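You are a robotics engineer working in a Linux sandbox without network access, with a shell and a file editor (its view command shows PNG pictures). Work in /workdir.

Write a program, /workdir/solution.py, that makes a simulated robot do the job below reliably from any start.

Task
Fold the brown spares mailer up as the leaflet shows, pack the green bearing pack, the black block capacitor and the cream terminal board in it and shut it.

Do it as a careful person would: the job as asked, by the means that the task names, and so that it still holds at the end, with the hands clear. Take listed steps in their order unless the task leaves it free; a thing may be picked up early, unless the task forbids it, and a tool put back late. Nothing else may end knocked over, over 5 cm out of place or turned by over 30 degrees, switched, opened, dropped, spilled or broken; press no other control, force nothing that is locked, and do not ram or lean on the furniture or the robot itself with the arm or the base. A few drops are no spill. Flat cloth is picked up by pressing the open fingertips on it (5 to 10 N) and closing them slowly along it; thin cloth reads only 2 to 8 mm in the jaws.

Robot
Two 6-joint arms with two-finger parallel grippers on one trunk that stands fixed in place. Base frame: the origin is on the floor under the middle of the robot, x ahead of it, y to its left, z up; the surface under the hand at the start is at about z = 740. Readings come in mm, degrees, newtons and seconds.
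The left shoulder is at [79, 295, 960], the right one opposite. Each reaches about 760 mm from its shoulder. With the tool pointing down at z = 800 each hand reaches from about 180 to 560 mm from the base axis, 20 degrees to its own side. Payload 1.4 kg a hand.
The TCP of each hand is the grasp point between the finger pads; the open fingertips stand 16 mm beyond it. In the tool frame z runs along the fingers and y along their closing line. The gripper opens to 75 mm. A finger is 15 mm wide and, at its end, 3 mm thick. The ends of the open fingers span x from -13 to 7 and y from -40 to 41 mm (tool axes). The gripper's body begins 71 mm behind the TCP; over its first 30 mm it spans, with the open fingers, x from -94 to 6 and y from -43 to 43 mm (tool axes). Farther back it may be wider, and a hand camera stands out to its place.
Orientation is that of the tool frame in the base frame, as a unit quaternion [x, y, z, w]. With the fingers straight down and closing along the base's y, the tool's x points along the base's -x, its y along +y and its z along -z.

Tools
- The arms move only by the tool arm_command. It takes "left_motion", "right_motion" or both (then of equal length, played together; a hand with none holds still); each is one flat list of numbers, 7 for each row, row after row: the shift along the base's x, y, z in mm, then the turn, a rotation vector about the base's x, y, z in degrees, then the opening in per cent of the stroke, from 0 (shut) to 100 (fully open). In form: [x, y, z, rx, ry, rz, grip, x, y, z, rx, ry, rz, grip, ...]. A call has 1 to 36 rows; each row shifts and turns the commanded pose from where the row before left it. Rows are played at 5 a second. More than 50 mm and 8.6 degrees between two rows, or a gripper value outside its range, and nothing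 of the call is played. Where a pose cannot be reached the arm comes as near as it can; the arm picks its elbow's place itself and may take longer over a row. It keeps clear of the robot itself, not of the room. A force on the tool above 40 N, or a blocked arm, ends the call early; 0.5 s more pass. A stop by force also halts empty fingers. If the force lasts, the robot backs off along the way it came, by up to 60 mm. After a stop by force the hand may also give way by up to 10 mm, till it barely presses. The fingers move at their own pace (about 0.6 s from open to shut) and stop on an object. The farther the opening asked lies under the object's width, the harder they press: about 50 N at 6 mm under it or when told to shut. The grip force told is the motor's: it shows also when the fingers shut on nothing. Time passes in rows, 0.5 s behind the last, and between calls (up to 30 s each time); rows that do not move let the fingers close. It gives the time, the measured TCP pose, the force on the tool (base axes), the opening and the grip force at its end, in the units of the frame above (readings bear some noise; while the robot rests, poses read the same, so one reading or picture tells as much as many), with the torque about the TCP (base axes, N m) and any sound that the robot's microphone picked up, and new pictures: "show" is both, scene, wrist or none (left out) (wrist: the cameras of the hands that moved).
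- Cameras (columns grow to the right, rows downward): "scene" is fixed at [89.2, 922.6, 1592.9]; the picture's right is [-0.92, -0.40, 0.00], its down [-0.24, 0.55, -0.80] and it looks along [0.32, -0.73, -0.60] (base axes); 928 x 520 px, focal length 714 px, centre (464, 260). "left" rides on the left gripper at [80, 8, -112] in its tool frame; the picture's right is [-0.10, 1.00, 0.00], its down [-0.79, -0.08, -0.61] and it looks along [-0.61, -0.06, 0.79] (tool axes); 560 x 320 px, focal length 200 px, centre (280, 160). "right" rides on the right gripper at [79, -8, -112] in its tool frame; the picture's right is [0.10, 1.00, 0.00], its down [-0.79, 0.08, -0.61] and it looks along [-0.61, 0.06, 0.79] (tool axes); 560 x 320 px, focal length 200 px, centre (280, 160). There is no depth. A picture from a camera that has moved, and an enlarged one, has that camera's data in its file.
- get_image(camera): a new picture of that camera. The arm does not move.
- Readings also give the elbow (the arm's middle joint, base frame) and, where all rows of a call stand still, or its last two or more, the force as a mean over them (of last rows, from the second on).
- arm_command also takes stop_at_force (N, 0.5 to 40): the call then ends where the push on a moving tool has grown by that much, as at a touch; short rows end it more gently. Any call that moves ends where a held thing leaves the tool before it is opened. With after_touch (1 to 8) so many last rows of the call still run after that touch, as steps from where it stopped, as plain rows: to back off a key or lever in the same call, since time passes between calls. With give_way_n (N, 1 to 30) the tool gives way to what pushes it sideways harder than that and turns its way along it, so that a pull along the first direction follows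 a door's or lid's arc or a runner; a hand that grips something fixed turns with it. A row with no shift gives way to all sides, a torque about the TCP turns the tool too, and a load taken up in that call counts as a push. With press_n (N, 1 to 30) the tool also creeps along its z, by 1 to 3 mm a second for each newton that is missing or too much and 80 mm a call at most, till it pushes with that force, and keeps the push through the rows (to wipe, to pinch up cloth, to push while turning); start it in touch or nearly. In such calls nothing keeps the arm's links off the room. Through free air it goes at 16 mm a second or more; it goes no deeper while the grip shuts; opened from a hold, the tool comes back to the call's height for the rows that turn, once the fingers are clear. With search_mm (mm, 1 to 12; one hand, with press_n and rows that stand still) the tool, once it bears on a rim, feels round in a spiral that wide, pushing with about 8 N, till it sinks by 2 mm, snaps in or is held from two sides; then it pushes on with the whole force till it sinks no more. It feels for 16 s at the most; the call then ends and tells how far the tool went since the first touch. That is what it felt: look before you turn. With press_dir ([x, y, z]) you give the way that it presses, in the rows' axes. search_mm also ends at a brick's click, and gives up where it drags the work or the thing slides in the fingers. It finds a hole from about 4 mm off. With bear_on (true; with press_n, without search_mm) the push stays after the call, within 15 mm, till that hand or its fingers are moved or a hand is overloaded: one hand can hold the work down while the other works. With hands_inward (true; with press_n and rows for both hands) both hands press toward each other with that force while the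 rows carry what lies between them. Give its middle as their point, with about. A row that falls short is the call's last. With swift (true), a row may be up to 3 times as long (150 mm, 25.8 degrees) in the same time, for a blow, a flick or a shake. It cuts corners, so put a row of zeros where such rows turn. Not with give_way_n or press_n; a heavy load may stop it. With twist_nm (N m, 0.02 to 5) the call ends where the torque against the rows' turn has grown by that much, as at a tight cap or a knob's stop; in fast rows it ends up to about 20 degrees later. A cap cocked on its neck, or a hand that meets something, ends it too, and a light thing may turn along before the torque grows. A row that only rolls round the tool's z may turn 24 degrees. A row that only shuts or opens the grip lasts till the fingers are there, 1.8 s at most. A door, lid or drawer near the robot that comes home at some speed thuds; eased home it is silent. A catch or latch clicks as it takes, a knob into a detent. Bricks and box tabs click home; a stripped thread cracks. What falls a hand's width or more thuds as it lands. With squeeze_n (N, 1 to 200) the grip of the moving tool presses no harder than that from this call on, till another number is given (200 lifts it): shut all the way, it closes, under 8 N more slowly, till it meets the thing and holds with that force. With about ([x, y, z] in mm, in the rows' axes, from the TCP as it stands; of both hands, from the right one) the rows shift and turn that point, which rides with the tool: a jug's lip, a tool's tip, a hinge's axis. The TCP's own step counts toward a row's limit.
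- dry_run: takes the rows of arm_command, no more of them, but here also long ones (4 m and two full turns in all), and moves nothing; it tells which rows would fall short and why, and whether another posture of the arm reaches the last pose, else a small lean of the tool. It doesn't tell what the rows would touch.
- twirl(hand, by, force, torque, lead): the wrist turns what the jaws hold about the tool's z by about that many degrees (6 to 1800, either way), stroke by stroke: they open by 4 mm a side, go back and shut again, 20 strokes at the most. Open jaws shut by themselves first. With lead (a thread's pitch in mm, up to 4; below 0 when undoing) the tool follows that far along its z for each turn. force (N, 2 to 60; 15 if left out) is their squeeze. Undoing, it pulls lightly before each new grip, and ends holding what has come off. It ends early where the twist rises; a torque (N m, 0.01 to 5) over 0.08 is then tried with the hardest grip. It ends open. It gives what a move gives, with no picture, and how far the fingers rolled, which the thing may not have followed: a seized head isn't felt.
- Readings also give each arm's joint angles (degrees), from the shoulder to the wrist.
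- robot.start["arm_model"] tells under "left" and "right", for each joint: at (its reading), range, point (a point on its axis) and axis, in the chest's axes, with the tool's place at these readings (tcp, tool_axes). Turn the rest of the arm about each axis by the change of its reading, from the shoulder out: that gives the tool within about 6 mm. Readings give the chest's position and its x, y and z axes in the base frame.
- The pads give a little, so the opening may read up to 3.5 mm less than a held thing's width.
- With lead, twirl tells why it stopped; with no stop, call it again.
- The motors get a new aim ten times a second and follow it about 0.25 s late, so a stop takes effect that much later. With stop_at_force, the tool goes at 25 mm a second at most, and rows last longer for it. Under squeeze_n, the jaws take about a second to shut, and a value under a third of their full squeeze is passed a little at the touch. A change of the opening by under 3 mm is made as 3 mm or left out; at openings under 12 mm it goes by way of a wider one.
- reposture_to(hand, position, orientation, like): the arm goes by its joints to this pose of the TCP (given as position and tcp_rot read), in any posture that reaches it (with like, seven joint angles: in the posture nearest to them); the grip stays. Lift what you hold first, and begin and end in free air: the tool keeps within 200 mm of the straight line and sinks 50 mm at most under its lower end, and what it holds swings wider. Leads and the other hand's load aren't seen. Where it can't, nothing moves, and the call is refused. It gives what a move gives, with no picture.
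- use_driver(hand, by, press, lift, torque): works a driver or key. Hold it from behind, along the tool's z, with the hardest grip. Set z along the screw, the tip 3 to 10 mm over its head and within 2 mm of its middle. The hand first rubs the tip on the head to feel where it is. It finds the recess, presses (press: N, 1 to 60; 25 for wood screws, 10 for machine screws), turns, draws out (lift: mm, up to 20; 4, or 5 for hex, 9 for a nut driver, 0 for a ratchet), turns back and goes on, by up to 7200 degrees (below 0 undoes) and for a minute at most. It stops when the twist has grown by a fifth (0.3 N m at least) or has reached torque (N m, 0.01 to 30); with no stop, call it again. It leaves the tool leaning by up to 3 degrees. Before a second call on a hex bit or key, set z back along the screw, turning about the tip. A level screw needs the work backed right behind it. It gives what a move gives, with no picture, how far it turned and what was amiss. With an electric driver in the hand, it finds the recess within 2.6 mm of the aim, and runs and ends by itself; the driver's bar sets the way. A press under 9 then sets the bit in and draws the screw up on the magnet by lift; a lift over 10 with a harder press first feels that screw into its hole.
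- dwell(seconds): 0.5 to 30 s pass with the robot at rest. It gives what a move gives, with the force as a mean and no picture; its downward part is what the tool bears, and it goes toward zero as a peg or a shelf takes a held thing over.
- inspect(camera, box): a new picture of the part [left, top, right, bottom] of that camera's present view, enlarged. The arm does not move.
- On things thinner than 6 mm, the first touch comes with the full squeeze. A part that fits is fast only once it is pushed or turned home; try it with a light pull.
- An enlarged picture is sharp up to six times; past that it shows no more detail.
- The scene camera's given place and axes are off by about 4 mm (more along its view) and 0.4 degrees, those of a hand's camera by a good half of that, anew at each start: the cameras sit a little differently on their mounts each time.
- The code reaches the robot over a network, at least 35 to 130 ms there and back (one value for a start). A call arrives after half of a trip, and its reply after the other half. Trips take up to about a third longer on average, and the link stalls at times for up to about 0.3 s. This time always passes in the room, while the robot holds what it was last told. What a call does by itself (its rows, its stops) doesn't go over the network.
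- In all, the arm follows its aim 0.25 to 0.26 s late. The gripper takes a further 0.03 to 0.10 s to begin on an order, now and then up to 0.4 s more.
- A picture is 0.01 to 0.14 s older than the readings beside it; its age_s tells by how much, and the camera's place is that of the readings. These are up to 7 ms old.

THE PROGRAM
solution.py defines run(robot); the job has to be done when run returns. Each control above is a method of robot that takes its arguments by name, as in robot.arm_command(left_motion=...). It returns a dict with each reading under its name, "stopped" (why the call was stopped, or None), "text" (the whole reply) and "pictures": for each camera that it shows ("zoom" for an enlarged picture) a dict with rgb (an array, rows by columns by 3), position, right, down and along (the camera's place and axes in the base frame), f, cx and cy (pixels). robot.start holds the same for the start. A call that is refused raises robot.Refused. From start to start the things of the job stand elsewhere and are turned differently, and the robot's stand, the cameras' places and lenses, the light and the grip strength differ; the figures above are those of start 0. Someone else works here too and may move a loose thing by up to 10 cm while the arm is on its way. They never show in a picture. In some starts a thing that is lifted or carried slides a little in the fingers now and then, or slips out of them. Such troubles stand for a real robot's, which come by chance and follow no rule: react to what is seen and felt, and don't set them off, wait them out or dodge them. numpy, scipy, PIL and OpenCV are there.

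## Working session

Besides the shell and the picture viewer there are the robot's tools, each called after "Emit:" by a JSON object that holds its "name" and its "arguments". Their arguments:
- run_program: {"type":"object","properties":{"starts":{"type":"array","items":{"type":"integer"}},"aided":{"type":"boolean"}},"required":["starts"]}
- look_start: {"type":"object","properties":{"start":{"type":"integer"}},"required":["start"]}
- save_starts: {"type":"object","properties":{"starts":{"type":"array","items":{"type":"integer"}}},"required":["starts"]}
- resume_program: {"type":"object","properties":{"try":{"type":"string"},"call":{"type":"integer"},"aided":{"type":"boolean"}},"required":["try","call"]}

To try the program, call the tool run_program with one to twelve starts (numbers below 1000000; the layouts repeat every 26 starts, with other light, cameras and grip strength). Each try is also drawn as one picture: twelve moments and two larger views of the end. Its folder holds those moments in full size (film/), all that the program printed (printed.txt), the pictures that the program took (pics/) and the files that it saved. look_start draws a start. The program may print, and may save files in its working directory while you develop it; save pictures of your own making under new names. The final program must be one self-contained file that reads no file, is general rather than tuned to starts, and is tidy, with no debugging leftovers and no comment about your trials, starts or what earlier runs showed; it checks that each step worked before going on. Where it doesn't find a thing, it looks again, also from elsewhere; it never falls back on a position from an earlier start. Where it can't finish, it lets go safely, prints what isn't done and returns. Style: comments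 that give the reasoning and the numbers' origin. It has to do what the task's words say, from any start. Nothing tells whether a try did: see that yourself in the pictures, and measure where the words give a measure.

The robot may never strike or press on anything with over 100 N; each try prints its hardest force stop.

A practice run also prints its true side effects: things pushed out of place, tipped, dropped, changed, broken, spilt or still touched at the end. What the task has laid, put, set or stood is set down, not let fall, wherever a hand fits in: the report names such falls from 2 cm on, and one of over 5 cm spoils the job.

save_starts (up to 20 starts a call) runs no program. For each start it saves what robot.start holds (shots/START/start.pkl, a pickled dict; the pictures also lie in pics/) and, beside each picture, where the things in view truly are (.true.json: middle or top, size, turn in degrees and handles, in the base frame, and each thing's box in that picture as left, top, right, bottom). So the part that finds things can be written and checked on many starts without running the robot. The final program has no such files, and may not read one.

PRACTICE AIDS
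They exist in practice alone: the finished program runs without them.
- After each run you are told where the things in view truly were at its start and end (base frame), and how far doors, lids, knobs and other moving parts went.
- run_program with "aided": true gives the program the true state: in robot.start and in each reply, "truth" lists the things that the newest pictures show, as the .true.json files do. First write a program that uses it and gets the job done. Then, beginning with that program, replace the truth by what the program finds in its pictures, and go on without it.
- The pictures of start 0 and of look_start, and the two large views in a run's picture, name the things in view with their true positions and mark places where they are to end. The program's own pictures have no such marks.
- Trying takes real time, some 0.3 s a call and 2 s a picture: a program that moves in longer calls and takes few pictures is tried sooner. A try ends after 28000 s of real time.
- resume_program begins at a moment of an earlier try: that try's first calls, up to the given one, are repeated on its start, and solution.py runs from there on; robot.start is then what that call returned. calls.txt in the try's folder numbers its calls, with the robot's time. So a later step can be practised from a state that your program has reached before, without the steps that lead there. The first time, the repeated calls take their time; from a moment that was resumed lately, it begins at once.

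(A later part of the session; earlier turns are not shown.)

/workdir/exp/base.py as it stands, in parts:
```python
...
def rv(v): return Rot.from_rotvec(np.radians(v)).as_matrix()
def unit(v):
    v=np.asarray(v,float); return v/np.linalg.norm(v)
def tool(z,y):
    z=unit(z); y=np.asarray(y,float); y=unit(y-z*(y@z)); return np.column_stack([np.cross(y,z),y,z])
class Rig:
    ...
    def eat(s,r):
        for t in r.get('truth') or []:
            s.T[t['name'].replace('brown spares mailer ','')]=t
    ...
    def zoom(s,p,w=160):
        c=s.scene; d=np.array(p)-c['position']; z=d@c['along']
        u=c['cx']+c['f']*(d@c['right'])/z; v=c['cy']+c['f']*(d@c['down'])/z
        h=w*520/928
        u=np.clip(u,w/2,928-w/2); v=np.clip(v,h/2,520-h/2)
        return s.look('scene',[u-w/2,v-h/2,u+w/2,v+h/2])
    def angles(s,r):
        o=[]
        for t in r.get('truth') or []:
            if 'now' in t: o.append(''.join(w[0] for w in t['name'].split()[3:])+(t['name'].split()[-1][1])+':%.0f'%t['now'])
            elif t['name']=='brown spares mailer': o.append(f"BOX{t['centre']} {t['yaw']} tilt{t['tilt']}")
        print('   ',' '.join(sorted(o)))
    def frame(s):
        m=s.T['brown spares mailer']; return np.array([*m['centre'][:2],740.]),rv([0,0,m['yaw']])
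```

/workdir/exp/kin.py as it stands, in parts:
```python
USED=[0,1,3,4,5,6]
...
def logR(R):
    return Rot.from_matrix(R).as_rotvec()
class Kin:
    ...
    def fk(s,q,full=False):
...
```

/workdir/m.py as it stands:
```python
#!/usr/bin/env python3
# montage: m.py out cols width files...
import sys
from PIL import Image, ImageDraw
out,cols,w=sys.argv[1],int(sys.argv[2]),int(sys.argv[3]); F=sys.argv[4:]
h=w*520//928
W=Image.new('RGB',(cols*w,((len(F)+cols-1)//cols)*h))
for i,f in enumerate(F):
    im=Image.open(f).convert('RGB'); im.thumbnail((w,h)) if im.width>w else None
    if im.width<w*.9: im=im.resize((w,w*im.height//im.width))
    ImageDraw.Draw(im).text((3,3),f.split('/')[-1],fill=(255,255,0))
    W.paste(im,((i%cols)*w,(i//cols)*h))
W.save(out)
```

```bash
cd /workdir
cat > tmp/a6.py <<'E'
exec(open('exp/base.py').read()+open('exp/kin.py').read())
np.set_printoptions(precision=2,suppress=True,linewidth=200)
D=pickle.load(open('runs/007_start18/D.pkl','rb')); st=pickle.load(open('shots/18/start.pkl','rb'))
for h in ('left','right'):
    K=Kin(st,h); X=[]
    for d in D:
        if d['tag']!='f': continue
        r=d['r']; q=np.array(r[h+'_joint angles'])[USED]
        J=K.fk(q,True)[2].copy();J[:3]/=1000
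        X.append((J,np.radians(d['qc'][h]-q),np.r_[r[h+'_wrist_force'],r[h+'_torque']]))
    for w in (1,.3,.1):
      for lam in (0,.01,.03,.06,.1):
        A=[];b=[]
        for J,e,W in X:
            S=np.diag([1,1,1,w,w,w]); Js=S@J
            M=S@np.linalg.solve(Js@Js.T+lam**2*np.eye(6),Js)
            s=np.array([1,1,1,20,20,20])
            A.append(-(M*e)*s[:,None]); b.append(W*s)
        A=np.vstack(A);b=np.concatenate(b);kp=np.linalg.lstsq(A,b,rcond=None)[0]
        print(h,w,lam,kp,(A@kp-b).reshape(-1,6).std(0))
    print(b.reshape(-1,6).std(0))
    break
E
OMP_NUM_THREADS=1 timeout 100 python3 tmp/a6.py
```

```text
left 1 0 [-10.34   2.95   1.87   0.66   5.75   6.08] [5.07 1.36 1.7  0.63 1.36 0.55]
left 1 0.01 [-10.33   3.     1.9    0.65   5.75   6.08] [5.07 1.36 1.7  0.63 1.37 0.55]
left 1 0.03 [-10.3    3.41   2.2    0.55   5.76   6.11] [5.06 1.35 1.69 0.63 1.39 0.55]
left 1 0.06 [-10.16   4.7    3.33   0.21   5.79   6.2 ] [5.03 1.34 1.64 0.64 1.46 0.55]
left 1 0.1 [-9.81  7.04  6.7  -0.42  5.85  6.39] [4.97 1.33 1.57 0.64 1.59 0.56]
left 0.3 0 [-10.34   2.95   1.87   0.66   5.75   6.08] [5.07 1.36 1.7  0.63 1.36 0.55]
left 0.3 0.01 [-10.33   3.04   1.93   0.64   5.76   6.09] [5.07 1.35 1.7  0.63 1.37 0.55]
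left 0.3 0.03 [-10.24   3.77   2.41   0.45   5.83   6.17] [5.05 1.35 1.67 0.63 1.42 0.55]
left 0.3 0.06 [-9.88  6.11  4.26 -0.32  6.07  6.46] [4.99 1.33 1.59 0.64 1.55 0.55]
left 0.3 0.1 [-8.94 10.58 10.07 -1.95  6.62  7.13] [4.87 1.3  1.45 0.65 1.77 0.55]
left 0.1 0 [-10.34   2.95   1.87   0.66   5.75   6.08] [5.07 1.36 1.7  0.63 1.36 0.55]
left 0.1 0.01 [-10.27   3.39   2.12   0.55   5.83   6.15] [5.06 1.35 1.69 0.63 1.39 0.55]
left 0.1 0.03 [-9.62  7.05  4.31 -0.87  6.47  6.76] [4.96 1.32 1.56 0.64 1.62 0.55]
left 0.1 0.06 [-7.   18.05 13.46 -6.34  8.46  8.78] [4.68 1.21 1.26 0.67 2.02 0.55]
left 0.1 0.1 [ -0.82  32.78  45.42 -12.55  12.76  13.36] [4.18 1.06 1.12 0.73 2.24 0.56]
[5.37 1.47 1.76 1.53 1.43 1.61]
```

```bash
cd /workdir; cat > tmp/a6.py <<'E'
exec(open('exp/base.py').read()+open('exp/kin.py').read())
np.set_printoptions(precision=2,suppress=True,linewidth=200)
D=pickle.load(open('runs/007_start18/D.pkl','rb')); st=pickle.load(open('shots/18/start.pkl','rb'))
for h in ('left','right'):
    K=Kin(st,h); X=[]
    for d in D:
        if d['tag'] not in('f',h): continue
        r=d['r']; q=np.array(r[h+'_joint angles'])[USED]
        J=K.fk(q,True)[2].copy();J[:3]/=1000
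        X.append((J,np.radians(d['qc'][h]-q),np.r_[r[h+'_wrist_force'],r[h+'_torque']]))
    for name,fn in (('F pinv',lambda J:np.linalg.pinv(J[:3].T)),('F first3',lambda J:np.c_[np.linalg.inv(J[:3,:3].T),np.zeros((3,3))])):
        A=np.vstack([np.c_[-fn(J)*e,fn(J)] for J,e,W in X]);b=np.concatenate([W[:3] for J,e,W in X]);kp=np.linalg.lstsq(A,b,rcond=None)[0]
        print(h,name,kp,(A@kp-b).reshape(-1,3).std(0),b.reshape(-1,3).std(0))
    for name,fn in (('T pinv',lambda J:np.linalg.pinv(J[3:].T)),('T last3',lambda J:np.c_[np.zeros((3,3)),np.linalg.inv(J[3:,3:].T)])):
        A=np.vstack([np.c_[-fn(J)*e,fn(J)] for J,e,W in X]);b=np.concatenate([W[3:] for J,e,W in X]);kp=np.linalg.lstsq(A,b,rcond=None)[0]
        print(h,name,kp,(A@kp-b).reshape(-1,3).std(0),b.reshape(-1,3).std(0))
E
OMP_NUM_THREADS=1 timeout 100 python3 tmp/a6.py
```

```text
left F pinv [  3.55  21.8  169.79 -24.6  -12.43 156.61  -0.39   0.33  -0.42   0.4    0.11   3.46] [3.27 1.26 1.21] [5.86 2.91 1.72]
left F first3 [39.75 29.25 50.86 -0.    0.    0.    0.03  0.18  0.12  0.    0.    0.  ] [3.32 1.52 2.42] [5.86 2.91 1.72]
left T pinv [-10.78   0.74   1.65  13.21   4.68   6.82   0.01  -0.    -0.    -0.    -0.     0.02] [0.04 0.03 0.03] [0.08 0.08 0.08]
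left T last3 [ 0.    0.    0.    4.24  4.75  4.66 -0.    0.    0.   -0.    0.    0.  ] [0.04 0.03 0.04] [0.08 0.08 0.08]
right F pinv [ 52.39  25.75 152.66 -28.85  -2.95  11.56   0.23   0.3   -0.15   0.45   0.52   0.23] [3.66 1.09 1.28] [5.65 1.64 1.74]
right F first3 [46.09 34.37 57.23 -0.   -0.    0.   -0.   -0.03  0.14  0.    0.    0.  ] [3.22 1.01 2.45] [5.65 1.64 1.74]
right T pinv [-7.36  0.84  1.89 12.72  4.28  5.85  0.01 -0.01 -0.01 -0.01  0.    0.02] [0.04 0.03 0.03] [0.07 0.07 0.06]
right T last3 [ 0.    0.   -0.    4.07  4.08  3.96 -0.    0.    0.   -0.01  0.    0.  ] [0.04 0.03 0.03] [0.07 0.07 0.06]
```

```bash
cd /workdir; cat > exp/ctl.py <<'E'
KP=np.array([80,80,80,10,10,10.])
TIP=np.array([0,0,16.])
class Arm:
    def __init__(s,start,h,off,base):
        s.h=h; s.K=Kin(start,h); s.off=np.array(off,float); s.base=np.array(base,float)
        s.q=np.array(start[h+'_joint angles'])[USED]; s.qc=s.K.ik(np.array(start[h+'_position']),Rot.from_quat(start[h+'_tcp_rot']).as_matrix(),s.q)[0]
        s.q=s.qc.copy(); s.qd=s.q.copy(); s.grip=100.; s.dirn=np.zeros(6); s.F=np.zeros(3)
        s.fr=np.array([[-.3,-1.6,-.7,-1.,-.75,-.7],[.3,1.1,.8,.7,.75,.7]])
    def read(s,r):
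        q=np.array(r[s.h+'_joint angles'])[USED]; p,R,J,_,_=s.K.fk(q,True)
        A=np.vstack([np.eye(6)/.04,J[:3]*np.pi/180/.1]); s.q=q+np.linalg.lstsq(A,np.r_[np.zeros(6),(r[s.h+'_position']-p)/.1],rcond=None)[0]
    def pose(s,q=None):
        p,R=s.K.fk((s.q if q is None else q)+s.off); return p+s.base+R@TIP,R
    def ik(s,p,R,q):
        q,e=s.K.ik(p-s.base-R@TIP,R,q+s.off); return q-s.off,e
    def push(s,q,F):
        p,R,J,_,_=s.K.fk(q+s.off,True)
        return np.degrees((J[:3].T@F+J[3:].T@np.cross(R@TIP,F))/1000/KP)
    def plan(s,way):
        # way: list of (tip,R,grip,F)
        out=[]; qd=s.qd.copy(); held=s.q.copy(); dirn=s.dirn.copy()
        for p,R,g,F in way:
            qd,e=s.ik(p,R,qd)
            if e>.5: print('  IK fail',s.h,p,round(e,1),qd)
            d=qd-held; mv=np.abs(d)>np.where(np.sign(d)==dirn,0,.15)
            dirn=np.where(mv,np.sign(d),dirn); held=np.where(mv,qd,held)
            out.append((np.clip(held+np.where(dirn>0,s.fr[1],np.where(dirn<0,s.fr[0],0))+s.push(qd,F),s.K.lim[:,0]+.5,s.K.lim[:,1]-.5),g))
        s.qd=qd; s.dirn=dirn; s.F=np.array(way[-1][3],float); s.goal=way[-1][:2]
        return out
class Rig2(Rig):
    def __init__(s,robot,cal,start=None):
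        start=start or robot.start
        s.robot=robot; s.r=robot.start; s.T={}; s.eat(s.r); s.scene=start['pictures']['scene']
        s.A={h:Arm(start,h,*cal[h]) for h in ('left','right')}
        for a in s.A.values(): a.goal=a.pose()
    def send(s,plans,**kw):
        n=max(len(v) for v in plans.values())
        for i in range(0,n,36):
            arg={}
            for h,P in plans.items():
                a=s.A[h]; rows=[]; p0,R0=a.K.fk(a.qc)
                for k in range(i,min(n,i+36)):
                    a.qc,a.grip=P[min(k,len(P)-1)]; p,R=a.K.fk(a.qc)
                    rows+=[*(p-p0),*np.degrees(logR(R@R0.T)),a.grip]; p0,R0=p,R
                arg[h+'_motion']=[float(x) for x in rows]
            s.r=s.robot.arm_command(**arg,**kw); s.eat(s.r)
            for a in s.A.values(): a.read(s.r)
            for l in s.r['text'].split('\n'):
                if ':' not in l or 'reach' in l or 'stop' in l or 'sound' in l or 'heard' in l: print('  !!',l)
            if s.r['stopped']: print('  STOP',s.r['stopped']); break
    def way(s,h,p=None,R=None,g=None,F=(0,0,0),speed=100,d=None,turn=22,frm=None):
        a=s.A[h]; p0,R0,g0,F0=frm or (*a.goal,a.grip,a.F)
        p=p0 if p is None else np.array(p,float); R=R0 if R is None else R; g=g0 if g is None else g
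        if d is not None: p=p+d
        w=np.degrees(logR(R@R0.T)); F=np.array(F,float)
        n=int(max(1,np.ceil(np.linalg.norm(p-p0)/(speed/5)),np.ceil(np.linalg.norm(w)/(turn/5)),np.ceil(np.linalg.norm(F-F0)/2)))
        return [(p0+(p-p0)*k/n,rv(w*k/n)@R0,g,F0+(F-F0)*k/n) for k in range(1,n+1)]
    def follow(s,ways,wait=1,**kw):
        P={h:s.A[h].plan(w) for h,w in ways.items()}
        s.send({h:v+v[-1:]*wait for h,v in P.items()},**kw)
    def go(s,h,*a,settle=0,**k):
        s.follow({h:s.way(h,*a,**k)})
        if settle: s.settle(h,settle)
    def settle(s,h,tol=1.5,n=5):
        a=s.A[h]; log=[]
        for i in range(n+1):
            e=a.goal[0]-a.pose()[0]; log.append(np.linalg.norm(e))
            if log[-1]<tol or i==n: break
            d=a.qd-a.q
            lag=a.qc-a.q-a.push(a.qd,a.F)
            for j in range(6):
                if a.dirn[j]!=0 and i==0:
                    k=int(a.dirn[j]>0); a.fr[k,j]+=.4*(np.clip(lag[j]*a.dirn[j],.1,2.8)*a.dirn[j]-a.fr[k,j])
            p,R,J,_,_=a.K.fk(a.q+a.off,True); Jt=(J[:3]+np.cross(J[3:].T,R@TIP).T)*np.pi/180
            sd=np.array([1,.25,.5,1,1,.3]); Js=Jt*sd
            step=.5*d; step+=sd*np.linalg.solve(Js.T@Js+.05*np.eye(6),Js.T@(e-Jt@step))
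            mv=np.abs(step*np.linalg.norm(Jt,axis=0))>.35
            same=np.sign(step)==np.sign(lag)
            f=np.where(step>0,a.fr[1],a.fr[0]); f=np.where(same&(np.abs(lag)>np.abs(f)*.8),lag,f*.85)
            qc=np.where(mv,a.q+step+f+a.push(a.qd,a.F),a.qc); a.dirn=np.where(mv,np.sign(step),a.dirn)
            s.send({h:[(qc,a.grip)]})
        s.slog=np.array(log); return log
    def show(s,tag,h):
        a=s.A[h]; p,R=a.pose(); c,B=s.frame()
        print(f"{tag:8s} t{s.r['t']:.0f} {h[0]} tip",B.T@(p-c),'err',B.T@(p-a.goal[0]),'lag',a.qc-a.q,'F',B.T@np.array(s.r[h+'_wrist_force']),'gap',s.r[h+'_finger_gap'])
CAL18={'left':([0.15,1.34,-0.84,-4.78,1.45,-2.22],[-22.5,-1.44,5.5]),'right':([-0.84,-0.01,0.63,1.57,0.31,0.26],[5.5,4.16,0.71])}
E
cat > exp/e3.py <<'E'
def run(robot):
    g=Rig2(robot,CAL18)
    c,B=g.frame(); W=lambda x,y,z: c+B@[x,y,z]
    ex,ey,ez=B.T
    RL=tool(-ez+0.5*ex+0.2*ey,-ex+0.7*ey)
    g.go('left',W(-60,0,150),RL,0,settle=1); print(g.slog)
    rng=np.random.default_rng(1)
    RR=tool(-ez,-ex)
    g.go('right',W(230,0,100),RR,0,settle=1); print(g.slog)
    for i in range(8):
        d=rng.normal(size=3)*[15,15,15]*(1 if i%2 else .3)
        g.go('left',W(-20,0,70)+d,speed=60,settle=1); a=g.slog
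        g.go('right',W(230,0,70)+d,speed=60,settle=1); print(a,g.slog)
    print(g.A['left'].fr,g.A['right'].fr)
    g.go('left',W(0,0,15),speed=60,settle=1.5); g.show('above','left')
    g.go('left',W(0,0,0),speed=20); g.show('touch','left')
    for f in (2,4,8,12,6):
        g.go('left',W(0,0,3),F=(0,0,-f)); g.show('F%d'%f,'left')
    g.go('right',W(222,0,12),speed=60,settle=1.5); g.show('above','right')
    g.go('right',W(222,0,-3),speed=20); g.show('touch','right')
    for f in (2,4,8,12,1):
        g.go('right',W(222,0,0),F=(0,0,-f)); g.show('F%d'%f,'right')
    g.go('right',W(211,0,0),F=(0,0,-1),speed=20); g.show('slide','right')
    g.angles(g.zoom(W(215,0,20)))
    for f in (2,4):
        g.go('right',W(211,0,0),F=-f*ex-.5*ez,speed=20); g.show('F%d'%f,'right')
    g.angles(g.zoom(W(215,0,20)))
    for z in (4,8,14,20,30):
        g.go('right',W(211-z*z/240,0,z),F=-4*ex+.5*ez,speed=15); g.show('z%d'%z,'right')
        g.angles(g.zoom(W(200,0,20)))
E
cat exp/base.py exp/kin.py exp/ctl.py exp/e3.py > solution.py
```

```text
(no output)
```

Emit:
{"name": "run_program", "arguments": {"starts": [18], "aided": true}}

```text
start 18: the program ran to its end; ended at 111 s after 104 calls; force stops 0; side effects: sp box is still touched; sp box right inner is still touched; picture: runs/008_start18/film.png
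truly, at the start (base frame, mm): brown spares mailer middle [469.0, -72.0, 741.0], turned -87.0 degrees; green bearing pack middle [523.0, 262.0, 749.0], turned -70.0 degrees; brown spares mailer inside top [473.0, -72.0, 743.0], turned -87.0 degrees; black block capacitor middle [696.0, 104.0, 750.0], turned 13.0 degrees; cream terminal board middle [407.0, -386.0, 751.0], turned -152.0 degrees; brown spares mailer right front ear middle [391.0, -186.0, 741.0], turned to -0.0 degrees (shut 90.0, open 0.0); brown spares mailer front wall middle [384.0, -76.0, 741.0], turned to 0.0 degrees (shut 90.0, open 0.0); brown spares mailer right outer wall middle [475.0, -189.0, 741.0], turned to -0.0 degrees (shut 90.0, open 0.0); brown spares mailer left front ear middle [380.0, 33.0, 741.0], turned to -0.0 degrees (shut 90.0, open 0.0); brown spares mailer right wall top middle [477.0, -222.0, 741.0], turned to 0.0 degrees (shut 90.0, open 0.0); brown spares mailer right inner wall middle [478.0, -254.0, 741.0], turned to 0.0 degrees (shut 90.0, open 0.0); brown spares mailer left outer wall middle [463.0, 45.0, 741.0], turned to -0.0 degrees (shut 90.0, open 0.0); brown spares mailer right back ear middle [559.0, -178.0, 741.0], turned to 0.0 degrees (shut 90.0, open 0.0); brown spares mailer back wall middle [555.0, -68.0, 741.0], turned to -0.0 degrees (shut 90.0, open 0.0); brown spares mailer left wall top middle [462.0, 78.0, 741.0], turned to 0.0 degrees (shut 90.0, open 0.0); brown spares mailer left inner wall middle [460.0, 109.0, 741.0], turned to 0.0 degrees (shut 90.0, open 0.0)
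truly, at the end (base frame, mm): brown spares mailer middle [469.0, -72.0, 741.0], turned -87.0 degrees; green bearing pack middle [523.0, 262.0, 749.0], turned -70.0 degrees; brown spares mailer inside top [473.0, -72.0, 743.0], turned -87.0 degrees; black block capacitor middle [696.0, 104.0, 750.0], turned 13.0 degrees; cream terminal board middle [407.0, -386.0, 751.0], turned -152.0 degrees; brown spares mailer right inner wall middle [478.0, -251.0, 761.0], turned to 5.6 degrees (shut 90.0, open 0.0); brown spares mailer right wall top middle [477.0, -221.0, 750.0], turned to 6.3 degrees (shut 90.0, open 0.0); brown spares mailer back wall middle [555.0, -68.0, 741.0], turned to 0.0 degrees (shut 90.0, open 0.0); brown spares mailer front wall middle [384.0, -76.0, 741.0], turned to 0.0 degrees (shut 90.0, open 0.0); brown spares mailer right outer wall middle [475.0, -189.0, 746.0], turned to 7.9 degrees (shut 90.0, open 0.0); brown spares mailer left outer wall middle [463.0, 45.0, 741.0], turned to 0.0 degrees (shut 90.0, open 0.0); brown spares mailer left back ear middle [548.0, 42.0, 741.0], turned to 0.0 degrees (shut 90.0, open 0.0); brown spares mailer right back ear middle [559.0, -178.0, 741.0], turned to 0.0 degrees (shut 90.0, open 0.0); brown spares mailer left front ear middle [380.0, 33.0, 742.0], turned to 0.0 degrees (shut 90.0, open 0.0); brown spares mailer right front ear middle [391.0, -186.0, 742.0], turned to 0.0 degrees (shut 90.0, open 0.0); brown spares mailer left wall top middle [462.0, 77.0, 741.0], turned to -0.0 degrees (shut 90.0, open 0.0)
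truly, parts that move: brown spares mailer right front ear turns from 90 (shut) to 0 (open) degrees: -0 at the start, -0 to -0 on the way, 0 at the end; brown spares mailer front wall turns from 90 (shut) to 0 (open) degrees: 0 at the start, 0 to 0 on the way, 0 at the end; brown spares mailer right outer wall turns from 90 (shut) to 0 (open) degrees: -0 at the start, -0 to 7.9 on the way, 7.9 at the end; brown spares mailer left front ear turns from 90 (shut) to 0 (open) degrees: -0 at the start, -0 to -0 on the way, 0 at the end; brown spares mailer right wall top turns from 90 (shut) to 0 (open) degrees: 0 at the start, 0 to 6.3 on the way, 6.3 at the end; brown spares mailer right inner wall turns from 90 (shut) to 0 (open) degrees: 0 at the start, 0 to 5.6 on the way, 5.6 at the end; brown spares mailer left outer wall turns from 90 (shut) to 0 (open) degrees: -0 at the start, -0 to -0 on the way, 0 at the end; brown spares mailer right back ear turns from 90 (shut) to 0 (open) degrees: 0 at the start, 0 to 0 on the way, 0 at the end
.4] err [-1.  -0.1  1.6] lag [ 0.   1.3  0.7 -0.9  0.5  0.6] F [ 0.4 -0.   4.4] gap 0.0
F2       t94 r tip [220.8  -0.4  -1.5] err [-1.2 -0.4 -1.5] lag [0.1 1.6 0.9 0.2 0.5 0.6] F [1.1 3.3 5.1] gap 0.0
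F4       t95 r tip [222.7  -0.6  -1.8] err [ 0.7 -0.6 -1.8] lag [-0.2  2.2  1.2 -0.3  0.5  0.6] F [-1.8  1.4  6.8] gap 0.0
F8       t96 r tip [222.8  -0.1  -1.1] err [ 0.8 -0.1 -1.1] lag [-0.3  0.8  1.2 -0.7  0.4  0.4] F [-0.3  9.1  4.4] gap 0.0
F12      t98 r tip [222.6  -0.6  -2.9] err [ 0.6 -0.6 -2.9] lag [-0.3  4.1  0.8 -2.2  0.4  0.4] F [-1.6 -3.5 11.9] gap 0.0
F1       t100 r tip [222.9   2.5   2.2] err [0.9 2.5 2.2] lag [-0.3 -1.4 -0.   0.   0.5  0.3] F [-1.4 -2.4 -2.2] gap 0.0
slide    t101 r tip [212.2   1.8   0.2] err [1.2 1.8 0.2] lag [ 0.2 -1.4  1.  -0.7  0.3  0.5] F [0.8 9.1 0.8] gap 0.0
    BOX[469.0, -72.0, 741.0] -87.0 tilt0 bwa:0 fwa:0 lbea:0 lfea:0 lowa:0 lwto:-0 rbea:0 rfea:0 riwa:-0 rowa:0 rwto:-0
F2       t102 r tip [210.7   1.1   0.6] err [-0.3  1.1  0.6] lag [ 0.8 -1.5  0.9  0.5 -2.6  0.9] F [ 2.5  6.9 -2.6] gap 0.0
F4       t103 r tip [209.8   1.2   0.3] err [-1.2  1.2  0.3] lag [ 1.3 -1.5  0.9  0.6 -4.7  1.4] F [ 4.1  8.7 -1.9] gap 0.0
    BOX[469.0, -72.0, 741.0] -87.0 tilt0 bwa:0 fwa:0 lbea:0 lfea:0 lowa:0 lwto:-0 rbea:0 rfea:0 riwa:0 rowa:0 rwto:-0
z4       t105 r tip [209.8   0.7   1.9] err [-1.2  0.7 -2.1] lag [ 1.3 -2.1  0.7  1.1 -3.6  1.4] F [ 4.4  6.3 -4. ] gap 0.0
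    BOX[469.0, -72.0, 741.0] -87.0 tilt0 bwa:0 fwa:0 lbea:0 lfea:0 lowa:0 lwto:-0 rbea:0 rfea:0 riwa:0 rowa:0 rwto:0
z8       t106 r tip [209.6   1.3   7.3] err [-1.1  1.3 -0.7] lag [ 1.3 -2.  -0.4  0.9 -3.6  1.3] F [ 4.7 -0.1 -3.9] gap 0.0
    BOX[469.0, -72.0, 741.0] -87.0 tilt0 bwa:0 fwa:0 lbea:0 lfea:0 lowa:0 lwto:-0 rbea:0 rfea:0 riwa:1 rowa:2 rwto:2
z14      t108 r tip [208.9   1.3  13.8] err [-1.3  1.3 -0.2] lag [ 1.3 -1.8 -0.7  1.1 -3.5  1.3] F [ 4.1  2.7 -3.2] gap 0.0
    BOX[469.0, -72.0, 741.0] -87.0 tilt0 bwa:0 fwa:0 lbea:0 lfea:0 lowa:0 lwto:-0 rbea:0 rfea:0 riwa:3 rowa:4 rwto:3
z20      t109 r tip [208.2   1.1  20.1] err [-1.1  1.1  0.1] lag [ 1.3 -1.7 -0.8  1.1 -3.4  0.4] F [ 3.2  1.  -4.1] gap 0.0
    BOX[469.0, -72.0, 741.0] -87.0 tilt0 bwa:0 fwa:0 lbea:0 lfea:0 lowa:0 lwto:-0 rbea:0 rfea:0 riwa:3 rowa:6 rwto:4
z30      t111 r tip [205.9   1.3  29.5] err [-1.4  1.3 -0.5] lag [ 1.3 -1.9 -0.6  0.9 -3.4  1.3] F [ 3.   0.8 -3.8] gap 0.0
    BOX[469.0, -72.0, 741.0] -87.0 tilt0 bwa:0 fwa:0 lbea:0 lfea:0 lowa:0 lwto:-0 rbea:0 rfea:0 riwa:6 rowa:8 rwto:6
```

```bash
cd /workdir; head -26 runs/008_start18/printed.txt; ./m.py tmp/m.png 2 700 $(ls runs/008_start18/pics/*zoom.png | sed -n '2p;$p'); tail -3 runs/008_start18/calls.txt | cut -c1-200
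```

```text
[1.9 1.1 1.1 1.5 1. ]
[1.5 2.9 1.6 3.2 2.6 1.8]
[2.3 2.4 3.2 3.8 3.4 2.5] [0.9]
[2.1 0.7] [1.4 2.7 2.4 1.  2.4 1.5]
[1.3 2.5 1.3 1.3 1.9 1.5] [1.7 0.3]
[3.6 1.5 0.8] [1.  0.8]
[5.8 3.6 4.  4.6 0.9] [1.1 1.4 0.6]
[1.6 1.2 2.6 2.5 3.  1.9] [2.5 2.1 0.5]
[1.1 0.7] [1.1 1.6 0.5]
[1.1 1.1 3.5 2.3 1.7 0.3] [2.6 3.4 0.8]
[[-0.3 -1.8 -0.8 -1.  -0.9 -0.7]
 [ 0.3  1.2  0.9  0.6  0.7  0.7]] [[-0.3 -1.7 -0.6 -0.5 -0.7 -0.5]
 [ 0.2  1.2  0.5  0.5  0.5  0.4]]
above    t77 l tip [-0.7 -0.7 14.4] err [-0.7 -0.7 -0.6] lag [ 0.3  1.4 -1.2 -0.8  0.6  0.7] F [-7.7 -9.4  2.2] gap 0.0
touch    t79 l tip [1.1 1.5 6.4] err [1.1 1.5 6.4] lag [ 0.3  2.   0.7 -1.   0.5  0.7] F [-0.4  1.5  4.5] gap 0.0
F2       t80 l tip [1.3 1.2 6.1] err [1.3 1.2 3.1] lag [ 0.3  2.2  0.   1.1 -0.6  0.6] F [-8.6 -9.6  3.7] gap 0.0
F4       t81 l tip [0.4 0.7 5.5] err [0.4 0.7 2.5] lag [ 0.4  3.1  1.7  0.5 -0.1  0.6] F [-0.5  1.2  8.9] gap 0.0
F8       t82 l tip [-0.3  0.5  4.7] err [-0.3  0.5  1.7] lag [0.3 4.7 2.4 2.2 0.6 0.2] F [-0.4  2.  12.8] gap 0.0
F12      t84 l tip [-0.8  0.7  4.1] err [-0.8  0.7  1.1] lag [0.3 5.9 2.3 2.9 1.4 0. ] F [-6.7 -7.8 14.1] gap 0.0
F6       t85 l tip [0.2 0.5 5. ] err [0.2 0.5 2. ] lag [0.4 3.6 2.7 0.7 0.3 0.3] F [-3.8 -0.9 11.8] gap 0.0
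above    t91 r tip [222.   -0.   11.6] err [-0.  -0.  -0.4] lag [ 0.1 -1.7  0.9 -0.4  0.5 -0.2] F [-1.   8.6 -1.9] gap 0.0
touch    t93 r tip [221.   -0.1  -1.4] err [-1.  -0.1  1.6] lag [ 0.   1.3  0.7 -0.9  0.5  0.6] F [ 0.4 -0.   4.4] gap 0.0
F2       t94 r tip [220.8  -0.4  -1.5] err [-1.2 -0.4 -1.5] lag [0.1 1.6 0.9 0.2 0.5 0.6] F [1.1 3.3 5.1] gap 0.0
F4       t95 r tip [222.7  -0.6  -1.8] err [ 0.7 -0.6 -1.8] lag [-0.2  2.2  1.2 -0.3  0.5  0.6] F [-1.8  1.4  6.8] gap 0.0
F8       t96 r tip [222.8  -0.1  -1.1] err [ 0.8 -0.1 -1.1] lag [-0.3  0.8  1.2 -0.7  0.4  0.4] F [-0.3  9.1  4.4] gap 0.0
F12      t98 r tip [222.6  -0.6  -2.9] err [ 0.6 -0.6 -2.9] lag [-0.3  4.1  0.8 -2.2  0.4  0.4] F [-1.6 -3.5 11.9] gap 0.0
102 109.4 s inspect
103 111.0 s arm_command
104 111.2 s inspect
```

View /workdir/tmp/m.png

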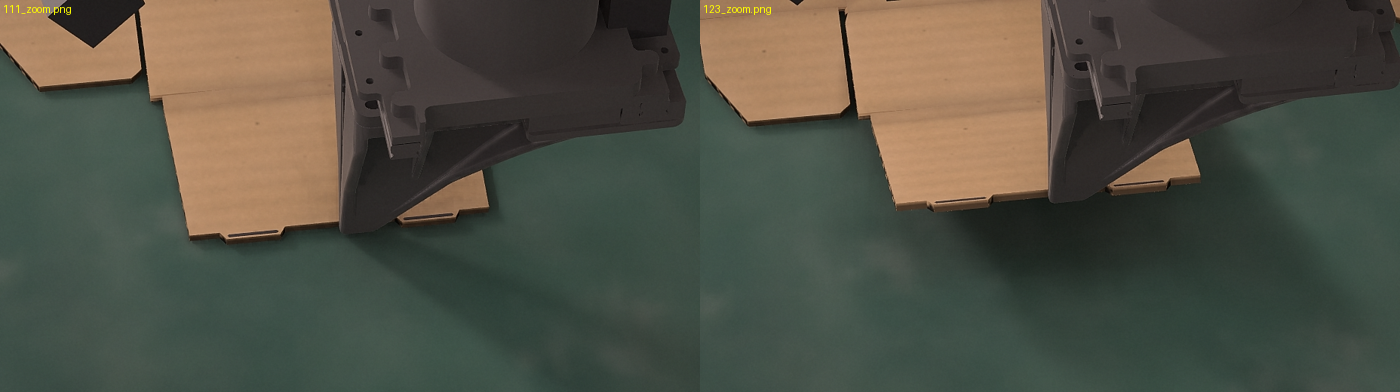

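```bash
cd /workdir
cat > exp/ck.py <<'E'
class Counted:
    def __init__(s,robot,n=0): s.robot=robot; s.n=n; s.start=robot.start; s.Refused=robot.Refused
    def __getattr__(s,k):
        f=getattr(s.robot,k)
        def call(**kw): s.n+=1; return f(**kw)
        return call
def save(g,name):
    rb,r=g.robot,g.r; g.robot=None; g.r={k:v for k,v in r.items() if k!='pictures'}
    pickle.dump((rb.n,g.__dict__|{'A':{h:a.__dict__|{'K':a.K.__dict__} for h,a in g.A.items()}}),open(name+'.pkl','wb')); g.robot,g.r=rb,r
    print('CHECKPOINT',name,'call',rb.n)
def load(robot,path):
    n,d=pickle.load(open(path,'rb')); g=Rig2.__new__(Rig2); g.__dict__=d; g.robot=Counted(robot,n)
    for h,ad in list(d['A'].items()):
        a=Arm.__new__(Arm); a.__dict__=ad; k=Kin.__new__(Kin); k.__dict__=ad['K']; a.K=k; d['A'][h]=a
    return g
E
cat > exp/e4.py <<'E'
def run(robot):
    g=Rig2(Counted(robot),CAL18)
    c,B=g.frame(); W=lambda x,y,z: c+B@[x,y,z]
    ex,ey,ez=B.T
    RL=tool(-ez+0.6*ex+0.3*ey,-ex+0.7*ey)
    g.go('left',W(-60,0,150),RL,0)
    g.go('left',W(-40,0,15),speed=80); g.go('left',W(-40,0,3),F=(0,0,-8),speed=30); g.show('hold','left')
    RR=tool(-ez-.7*ex,-ex)
    g.go('right',W(230,0,100),RR,0)
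    g.go('right',W(222,0,12),speed=60,settle=2.5); g.show('above','right')
    g.go('right',W(222,0,-3),speed=20); g.show('touch','right')
    g.go('right',W(210,0,-1),F=-3*ex-1*ez,speed=20); g.show('slide','right')
    save(g,'edge')
    g.angles(g.zoom(W(215,0,20),250))
    for x,z in ((208,10),(203,30),(190,45),(160,40),(130,35),(110,38),(91,40)):
        g.go('right',W(x,0,z),F=-3*ex*(x>200),speed=25); g.show('z%d'%z,'right')
        g.angles(g.zoom(W(150,0,50),250))
    save(g,'up')
    for x,z in ((91,40),(78,40),(65,35)):
        g.go('right',W(x,0,z),speed=25); g.show('push','right'); g.angles(g.zoom(W(120,0,60),250))
        g.go('right',W(200,0,60),speed=60); g.angles(g.zoom(W(120,0,60),250))
        g.robot.dwell(seconds=10); g.angles(g.zoom(W(120,0,60),250))
        g.go('right',W(170,0,15),speed=60); g.go('right',W(130,0,25),speed=40)
E
cat exp/base.py exp/kin.py exp/ctl.py exp/ck.py exp/e4.py > solution.py
```

```text
(no output)
```

Emit:
{"name": "run_program", "arguments": {"starts": [18], "aided": true}}

```text
start 18: the program ran to its end; ended at 96 s after 46 calls; force stops 0; side effects: sp box is still touched; picture: runs/009_start18/film.png
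truly, at the start (base frame, mm): brown spares mailer middle [469.0, -72.0, 741.0], turned -87.0 degrees; green bearing pack middle [523.0, 262.0, 749.0], turned -70.0 degrees; brown spares mailer inside top [473.0, -72.0, 743.0], turned -87.0 degrees; black block capacitor middle [696.0, 104.0, 750.0], turned 13.0 degrees; cream terminal board middle [407.0, -386.0, 751.0], turned -152.0 degrees; brown spares mailer right front ear middle [391.0, -186.0, 741.0], turned to -0.0 degrees (shut 90.0, open 0.0); brown spares mailer front wall middle [384.0, -76.0, 741.0], turned to 0.0 degrees (shut 90.0, open 0.0); brown spares mailer right outer wall middle [475.0, -189.0, 741.0], turned to -0.0 degrees (shut 90.0, open 0.0); brown spares mailer left front ear middle [380.0, 33.0, 741.0], turned to -0.0 degrees (shut 90.0, open 0.0); brown spares mailer right wall top middle [477.0, -222.0, 741.0], turned to 0.0 degrees (shut 90.0, open 0.0); brown spares mailer right inner wall middle [478.0, -254.0, 741.0], turned to 0.0 degrees (shut 90.0, open 0.0); brown spares mailer left outer wall middle [463.0, 45.0, 741.0], turned to -0.0 degrees (shut 90.0, open 0.0); brown spares mailer right back ear middle [559.0, -178.0, 741.0], turned to 0.0 degrees (shut 90.0, open 0.0); brown spares mailer back wall middle [555.0, -68.0, 741.0], turned to -0.0 degrees (shut 90.0, open 0.0); brown spares mailer left wall top middle [462.0, 78.0, 741.0], turned to 0.0 degrees (shut 90.0, open 0.0); brown spares mailer left inner wall middle [460.0, 109.0, 741.0], turned to 0.0 degrees (shut 90.0, open 0.0)
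truly, at the end (base frame, mm): brown spares mailer middle [470.0, -73.0, 741.0], turned -87.0 degrees; green bearing pack middle [523.0, 262.0, 749.0], turned -70.0 degrees; brown spares mailer inside top [474.0, -73.0, 743.0], turned -87.0 degrees; black block capacitor middle [696.0, 104.0, 750.0], turned 13.0 degrees; cream terminal board middle [407.0, -386.0, 751.0], turned -152.0 degrees; brown spares mailer right wall top middle [477.0, -222.0, 742.0], turned to -0.0 degrees (shut 90.0, open 0.0); brown spares mailer right outer wall middle [475.0, -190.0, 742.0], turned to 0.0 degrees (shut 90.0, open 0.0); brown spares mailer right inner wall middle [478.0, -254.0, 742.0], turned to -0.0 degrees (shut 90.0, open 0.0); brown spares mailer left outer wall middle [464.0, 45.0, 742.0], turned to 0.0 degrees (shut 90.0, open 0.0); brown spares mailer right back ear middle [559.0, -178.0, 742.0], turned to -0.0 degrees (shut 90.0, open 0.0); brown spares mailer left wall top middle [462.0, 77.0, 742.0], turned to -0.0 degrees (shut 90.0, open 0.0); brown spares mailer left front ear middle [380.0, 33.0, 742.0], turned to 0.0 degrees (shut 90.0, open 0.0); brown spares mailer right front ear middle [391.0, -187.0, 742.0], turned to -0.0 degrees (shut 90.0, open 0.0); brown spares mailer front wall middle [384.0, -77.0, 742.0], turned to 0.0 degrees (shut 90.0, open 0.0); brown spares mailer left back ear middle [548.0, 41.0, 742.0], turned to 0.0 degrees (shut 90.0, open 0.0); brown spares mailer back wall middle [555.0, -69.0, 741.0], turned to 0.0 degrees (shut 90.0, open 0.0)
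truly, parts that move: brown spares mailer right front ear turns from 90 (shut) to 0 (open) degrees: -0 at the start, -0 to -0 on the way, -0 at the end; brown spares mailer front wall turns from 90 (shut) to 0 (open) degrees: 0 at the start, 0 to 0 on the way, 0 at the end; brown spares mailer right outer wall turns from 90 (shut) to 0 (open) degrees: -0 at the start, -0 to -0 on the way, 0 at the end; brown spares mailer left front ear turns from 90 (shut) to 0 (open) degrees: -0 at the start, -0 to -0 on the way, 0 at the end; brown spares mailer right wall top turns from 90 (shut) to 0 (open) degrees: 0 at the start, 0 to 0 on the way, -0 at the end; brown spares mailer right inner wall turns from 90 (shut) to 0 (open) degrees: 0 at the start, 0 to 0 on the way, -0 at the end; brown spares mailer left outer wall turns from 90 (shut) to 0 (open) degrees: -0 at the start, -0 to -0 on the way, 0 at the end; brown spares mailer right back ear turns from 90 (shut) to 0 (open) degrees: 0 at the start, 0 to 0 on the way, -0 at the end
lfea:0 liwa:-0 lowa:0 lwto:-0 rbea:-0 riwa:-0 rowa:0 rwto:-0
z40      t28 r tip [159.3   0.3  38.3] err [-0.7  0.3 -1.7] lag [ 0.2 -1.7  0.5 -0.5 -0.7  0.3] F [ 2.4  8.  -2.8] gap 0.0
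    BOX[469.0, -72.0, 741.0] -87.0 tilt0 bwa:0 fwa:0 lbea:0 lfea:0 lowa:0 lwto:-0 rbea:-0 rfea:0 riwa:-0 rowa:0 rwto:-0
z35      t30 r tip [129.7   0.2  32.8] err [-0.3  0.2 -2.2] lag [ 0.2 -1.7  0.5 -0.4 -0.9  0.5] F [ 2.9 10.1 -2.8] gap 0.0
    BOX[469.0, -72.0, 741.0] -87.0 tilt0 bwa:0 fwa:0 lbea:0 lfea:0 lowa:0 lwto:-0 rbea:-0 rfea:0 riwa:-0 rowa:0 rwto:-0
z38      t32 r tip [109.1  -0.3  36.4] err [-0.9 -0.3 -1.6] lag [ 0.2 -1.6  0.4 -0.4 -0.8  0.3] F [ 2.2 10.1 -1.9] gap 0.0
    BOX[469.0, -72.0, 741.0] -87.0 tilt0 bwa:0 fwa:0 lbea:0 lfea:0 lowa:0 lwto:-0 rbea:-0 rfea:0 riwa:-0 rowa:0 rwto:-0
z40      t34 r tip [90.6  0.1 38.5] err [-0.4  0.1 -1.5] lag [ 0.2 -1.8  0.8 -0.8 -0.8  0.6] F [ 0.9 10.  -1.9] gap 0.0
    BOX[469.0, -72.0, 741.0] -87.0 tilt0 bwa:0 fwa:0 lbea:0 lfea:0 lowa:0 lwto:-0 rbea:-0 rfea:0 riwa:-0 rowa:0 rwto:-0
CHECKPOINT up call 22
push     t35 r tip [89.4 -4.7 39.3] err [-1.6 -4.7 -0.7] lag [ 0.1 -1.8  0.8 -0.2 -0.8  0.6] F [ 1.1  4.3 -3.2] gap 0.0
    BOX[469.0, -72.0, 741.0] -87.0 tilt0 bwa:0 fwa:0 lbea:0 lfea:0 lowa:0 lwto:-0 rbea:-0 rfea:0 riwa:-0 rowa:0 rwto:-0
    BOX[469.0, -72.0, 741.0] -87.0 tilt0 bwa:0 fwa:0 lbea:0 lfea:0 liwa:-0 lowa:0 lwto:-0 rbea:-0 riwa:-0 rowa:0 rwto:-0
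    BOX[469.0, -72.0, 741.0] -87.0 tilt0 bwa:0 fwa:0 lbea:0 lfea:0 liwa:-0 lowa:0 lwto:-0 rbea:-0 riwa:-0 rowa:0 rwto:-0
push     t56 r tip [76.2  0.2 38.6] err [-1.8  0.2 -1.4] lag [ 0.1 -1.5  0.3 -0.2 -0.8  0.4] F [-0.   3.3 -3. ] gap 0.0
    BOX[469.0, -72.0, 741.0] -87.0 tilt0 bwa:0 fwa:0 lbea:0 lfea:0 lowa:0 lwto:-0 rbea:-0 rfea:-0 riwa:-0 rowa:0 rwto:-0
    BOX[469.0, -72.0, 741.0] -87.0 tilt0 bwa:0 fwa:0 lbea:0 lfea:0 liwa:-0 lowa:0 lwto:-0 rbea:-0 riwa:-0 rowa:0 rwto:-0
    BOX[469.0, -73.0, 741.0] -87.0 tilt0 bwa:0 fwa:0 lbea:0 lfea:0 liwa:-0 lowa:0 lwto:-0 rbea:-0 riwa:-0 rowa:0 rwto:-0
push     t78 r tip [61.3  0.8 33.3] err [-2.7  0.7 -1.7] lag [ 0.  -1.8  0.7 -0.3 -0.7  0.3] F [ 0.6  8.4 -2. ] gap 0.0
    BOX[469.0, -73.0, 741.0] -87.0 tilt0 bwa:0 fwa:0 lbea:0 lfea:0 lowa:0 lwto:-0 rbea:-0 rfea:-0 riwa:-0 rowa:0 rwto:-0
    BOX[469.0, -73.0, 741.0] -87.0 tilt0 bwa:0 fwa:0 lbea:0 lfea:0 liwa:-0 lowa:0 lwto:-0 rbea:-0 riwa:-0 rowa:0 rwto:-0
    BOX[470.0, -73.0, 741.0] -87.0 tilt0 bwa:0 fwa:0 lbea:0 lfea:0 liwa:-0 lowa:0 lwto:-0 rbea:-0 riwa:-0 rowa:0 rwto:-0
```

```bash
cd /workdir; head -12 runs/009_start18/printed.txt | cut -c1-170; ./m.py tmp/m.png 2 700 $(ls runs/009_start18/pics/*zoom.png | sed -n '1p;2p')
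```

```text
hold     t11 l tip [-46.3  -4.6   4.3] err [-6.3 -4.6  1.3] lag [0.4 4.9 1.9 1.5 0.8 0.4] F [-2.5 -1.8 13.8] gap 0.0
above    t17 r tip [222.3   0.3  10.5] err [ 0.3  0.3 -1.5] lag [ 0.4  1.1  0.5 -0.5 -0.7  0.6] F [ 1.7 -0.7  2.2] gap 0.0
touch    t18 r tip [222.3   5.4  -0.1] err [0.3 5.4 2.9] lag [ 0.2  1.5 -0.4 -0.4 -0.7  0.2] F [-1.3 -8.2  2.3] gap 0.0
slide    t20 r tip [209.3   4.4   1.2] err [-0.7  4.4  2.2] lag [ 1.2 -1.   1.2  0.  -2.1  1. ] F [ 7.1 10.3 -1.7] gap 0.0
CHECKPOINT edge call 7
    BOX[469.0, -72.0, 741.0] -87.0 tilt0 bwa:0 fwa:0 lbea:0 lfea:0 liwa:-0 lowa:0 lwto:-0 rbea:-0 riwa:-0 rowa:0 rwto:-0
z10      t22 r tip [194.7  -5.4  10.6] err [-13.3  -5.4   0.6] lag [-0.1 -1.7  0.5  0.8 -1.   0.2] F [ 3.8  9.4 -4.1] gap 0.0
    BOX[469.0, -72.0, 741.0] -87.0 tilt0 bwa:0 fwa:0 lbea:0 lfea:0 liwa:-0 lowa:0 lwto:-0 rbea:-0 riwa:-0 rowa:0 rwto:-0
z30      t24 r tip [190.4  -7.9  29.2] err [-12.6  -7.9  -0.8] lag [ 0.2 -1.4 -0.5  1.3 -0.8  0.2] F [ 3.   6.8 -3. ] gap 0.0
    BOX[469.0, -72.0, 741.0] -87.0 tilt0 bwa:0 fwa:0 lbea:0 lfea:0 liwa:-0 lowa:0 lwto:-0 rfea:0 riwa:-0 rowa:0 rwto:-0
z45      t25 r tip [187.1  -2.4  45.4] err [-2.9 -2.4  0.4] lag [ 0.3 -1.4  0.   0.9  0.   0.4] F [ 3.4  8.9 -2.8] gap 0.0
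    BOX[469.0, -72.0, 741.0] -87.0 tilt0 bwa:0 fwa:0 lbea:0 lfea:0 liwa:-0 lowa:0 lwto:-0 rbea:-0 riwa:-0 rowa:0 rwto:-0
```

View /workdir/tmp/m.png

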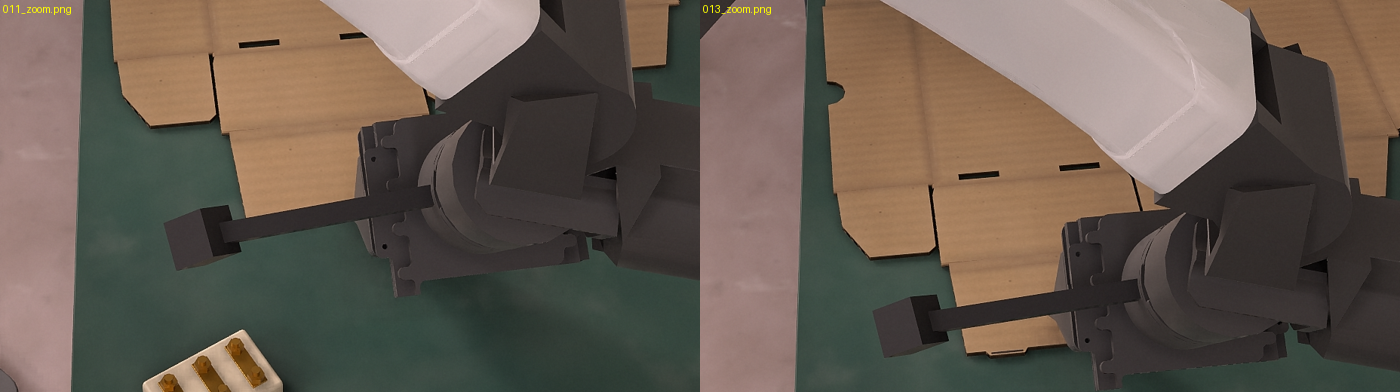

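```bash
cd /workdir; cat > exp/e4.py <<'E'
def run(robot):
    g=Rig2(Counted(robot),CAL18)
    c,B=g.frame(); W=lambda x,y,z: c+B@[x,y,z]
    ex,ey,ez=B.T
    RL=tool(-ez+0.6*ex+0.3*ey,-ex+0.7*ey)
    g.go('left',W(-60,0,150),RL,0)
    g.go('left',W(-40,0,15),speed=80); g.go('left',W(-40,0,3),F=(0,0,-8),speed=30)
    RR=tool(-ez,-ex)
    g.go('right',W(230,0,100),RR,0)
    g.go('right',W(222,0,12),speed=60)
    g.go('right',W(222,0,-1),F=-4*ez,speed=20); g.show('touch','right')
    g.go('right',W(211,0,-1),F=-2*ex-4*ez,speed=20); g.show('slide','right')
    g.go('right',W(211,0,-1),F=-4*ex-1*ez,speed=20); g.show('slide','right')
    save(g,'edge')
    def L(): g.angles(g.zoom(W(140,0,50),250),'r')
    for x,z in ((210,10),(206,30),(195,55),(177,80)):
        g.go('right',W(x,0,z),F=-4*unit([x-95,0,z*.7])@B.T,speed=20); g.show('z%d'%z,'right');L()
    g.go('right',W(175,0,40),speed=25); g.show('down','right');L()
    g.go('right',W(230,0,40),speed=45); L()
    g.robot.dwell(seconds=10); L()
    save(g,'up')
    RR=tool(-ez-.7*ex,-ex)
    for x,z in ((91,40),(78,40),(65,35)):
        g.go('right',W(220,0,12),RR,speed=60); g.go('right',W(160,0,15),speed=40); g.go('right',W(120,0,30),speed=40)
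        g.go('right',W(x,0,z),speed=25); g.show('push','right'); L()
        g.go('right',W(200,0,25),speed=60); L()
        g.robot.dwell(seconds=10); L()
E
python3 - <<'E'
s=open('/workdir/exp/base.py').read()
s=s.replace("def angles(s,r):","def angles(s,r,pre=''):").replace("print('   ',' '.join(sorted(o)))","print('   ',' '.join(sorted(x for x in o if (x.startswith(pre) and not x.endswith((':0',':-0'))) or x[0]=='B')))")
open('/workdir/exp/base.py','w').write(s)
E
cat exp/base.py exp/kin.py exp/ctl.py exp/ck.py exp/e4.py > solution.py
```

```text
(no output)
```

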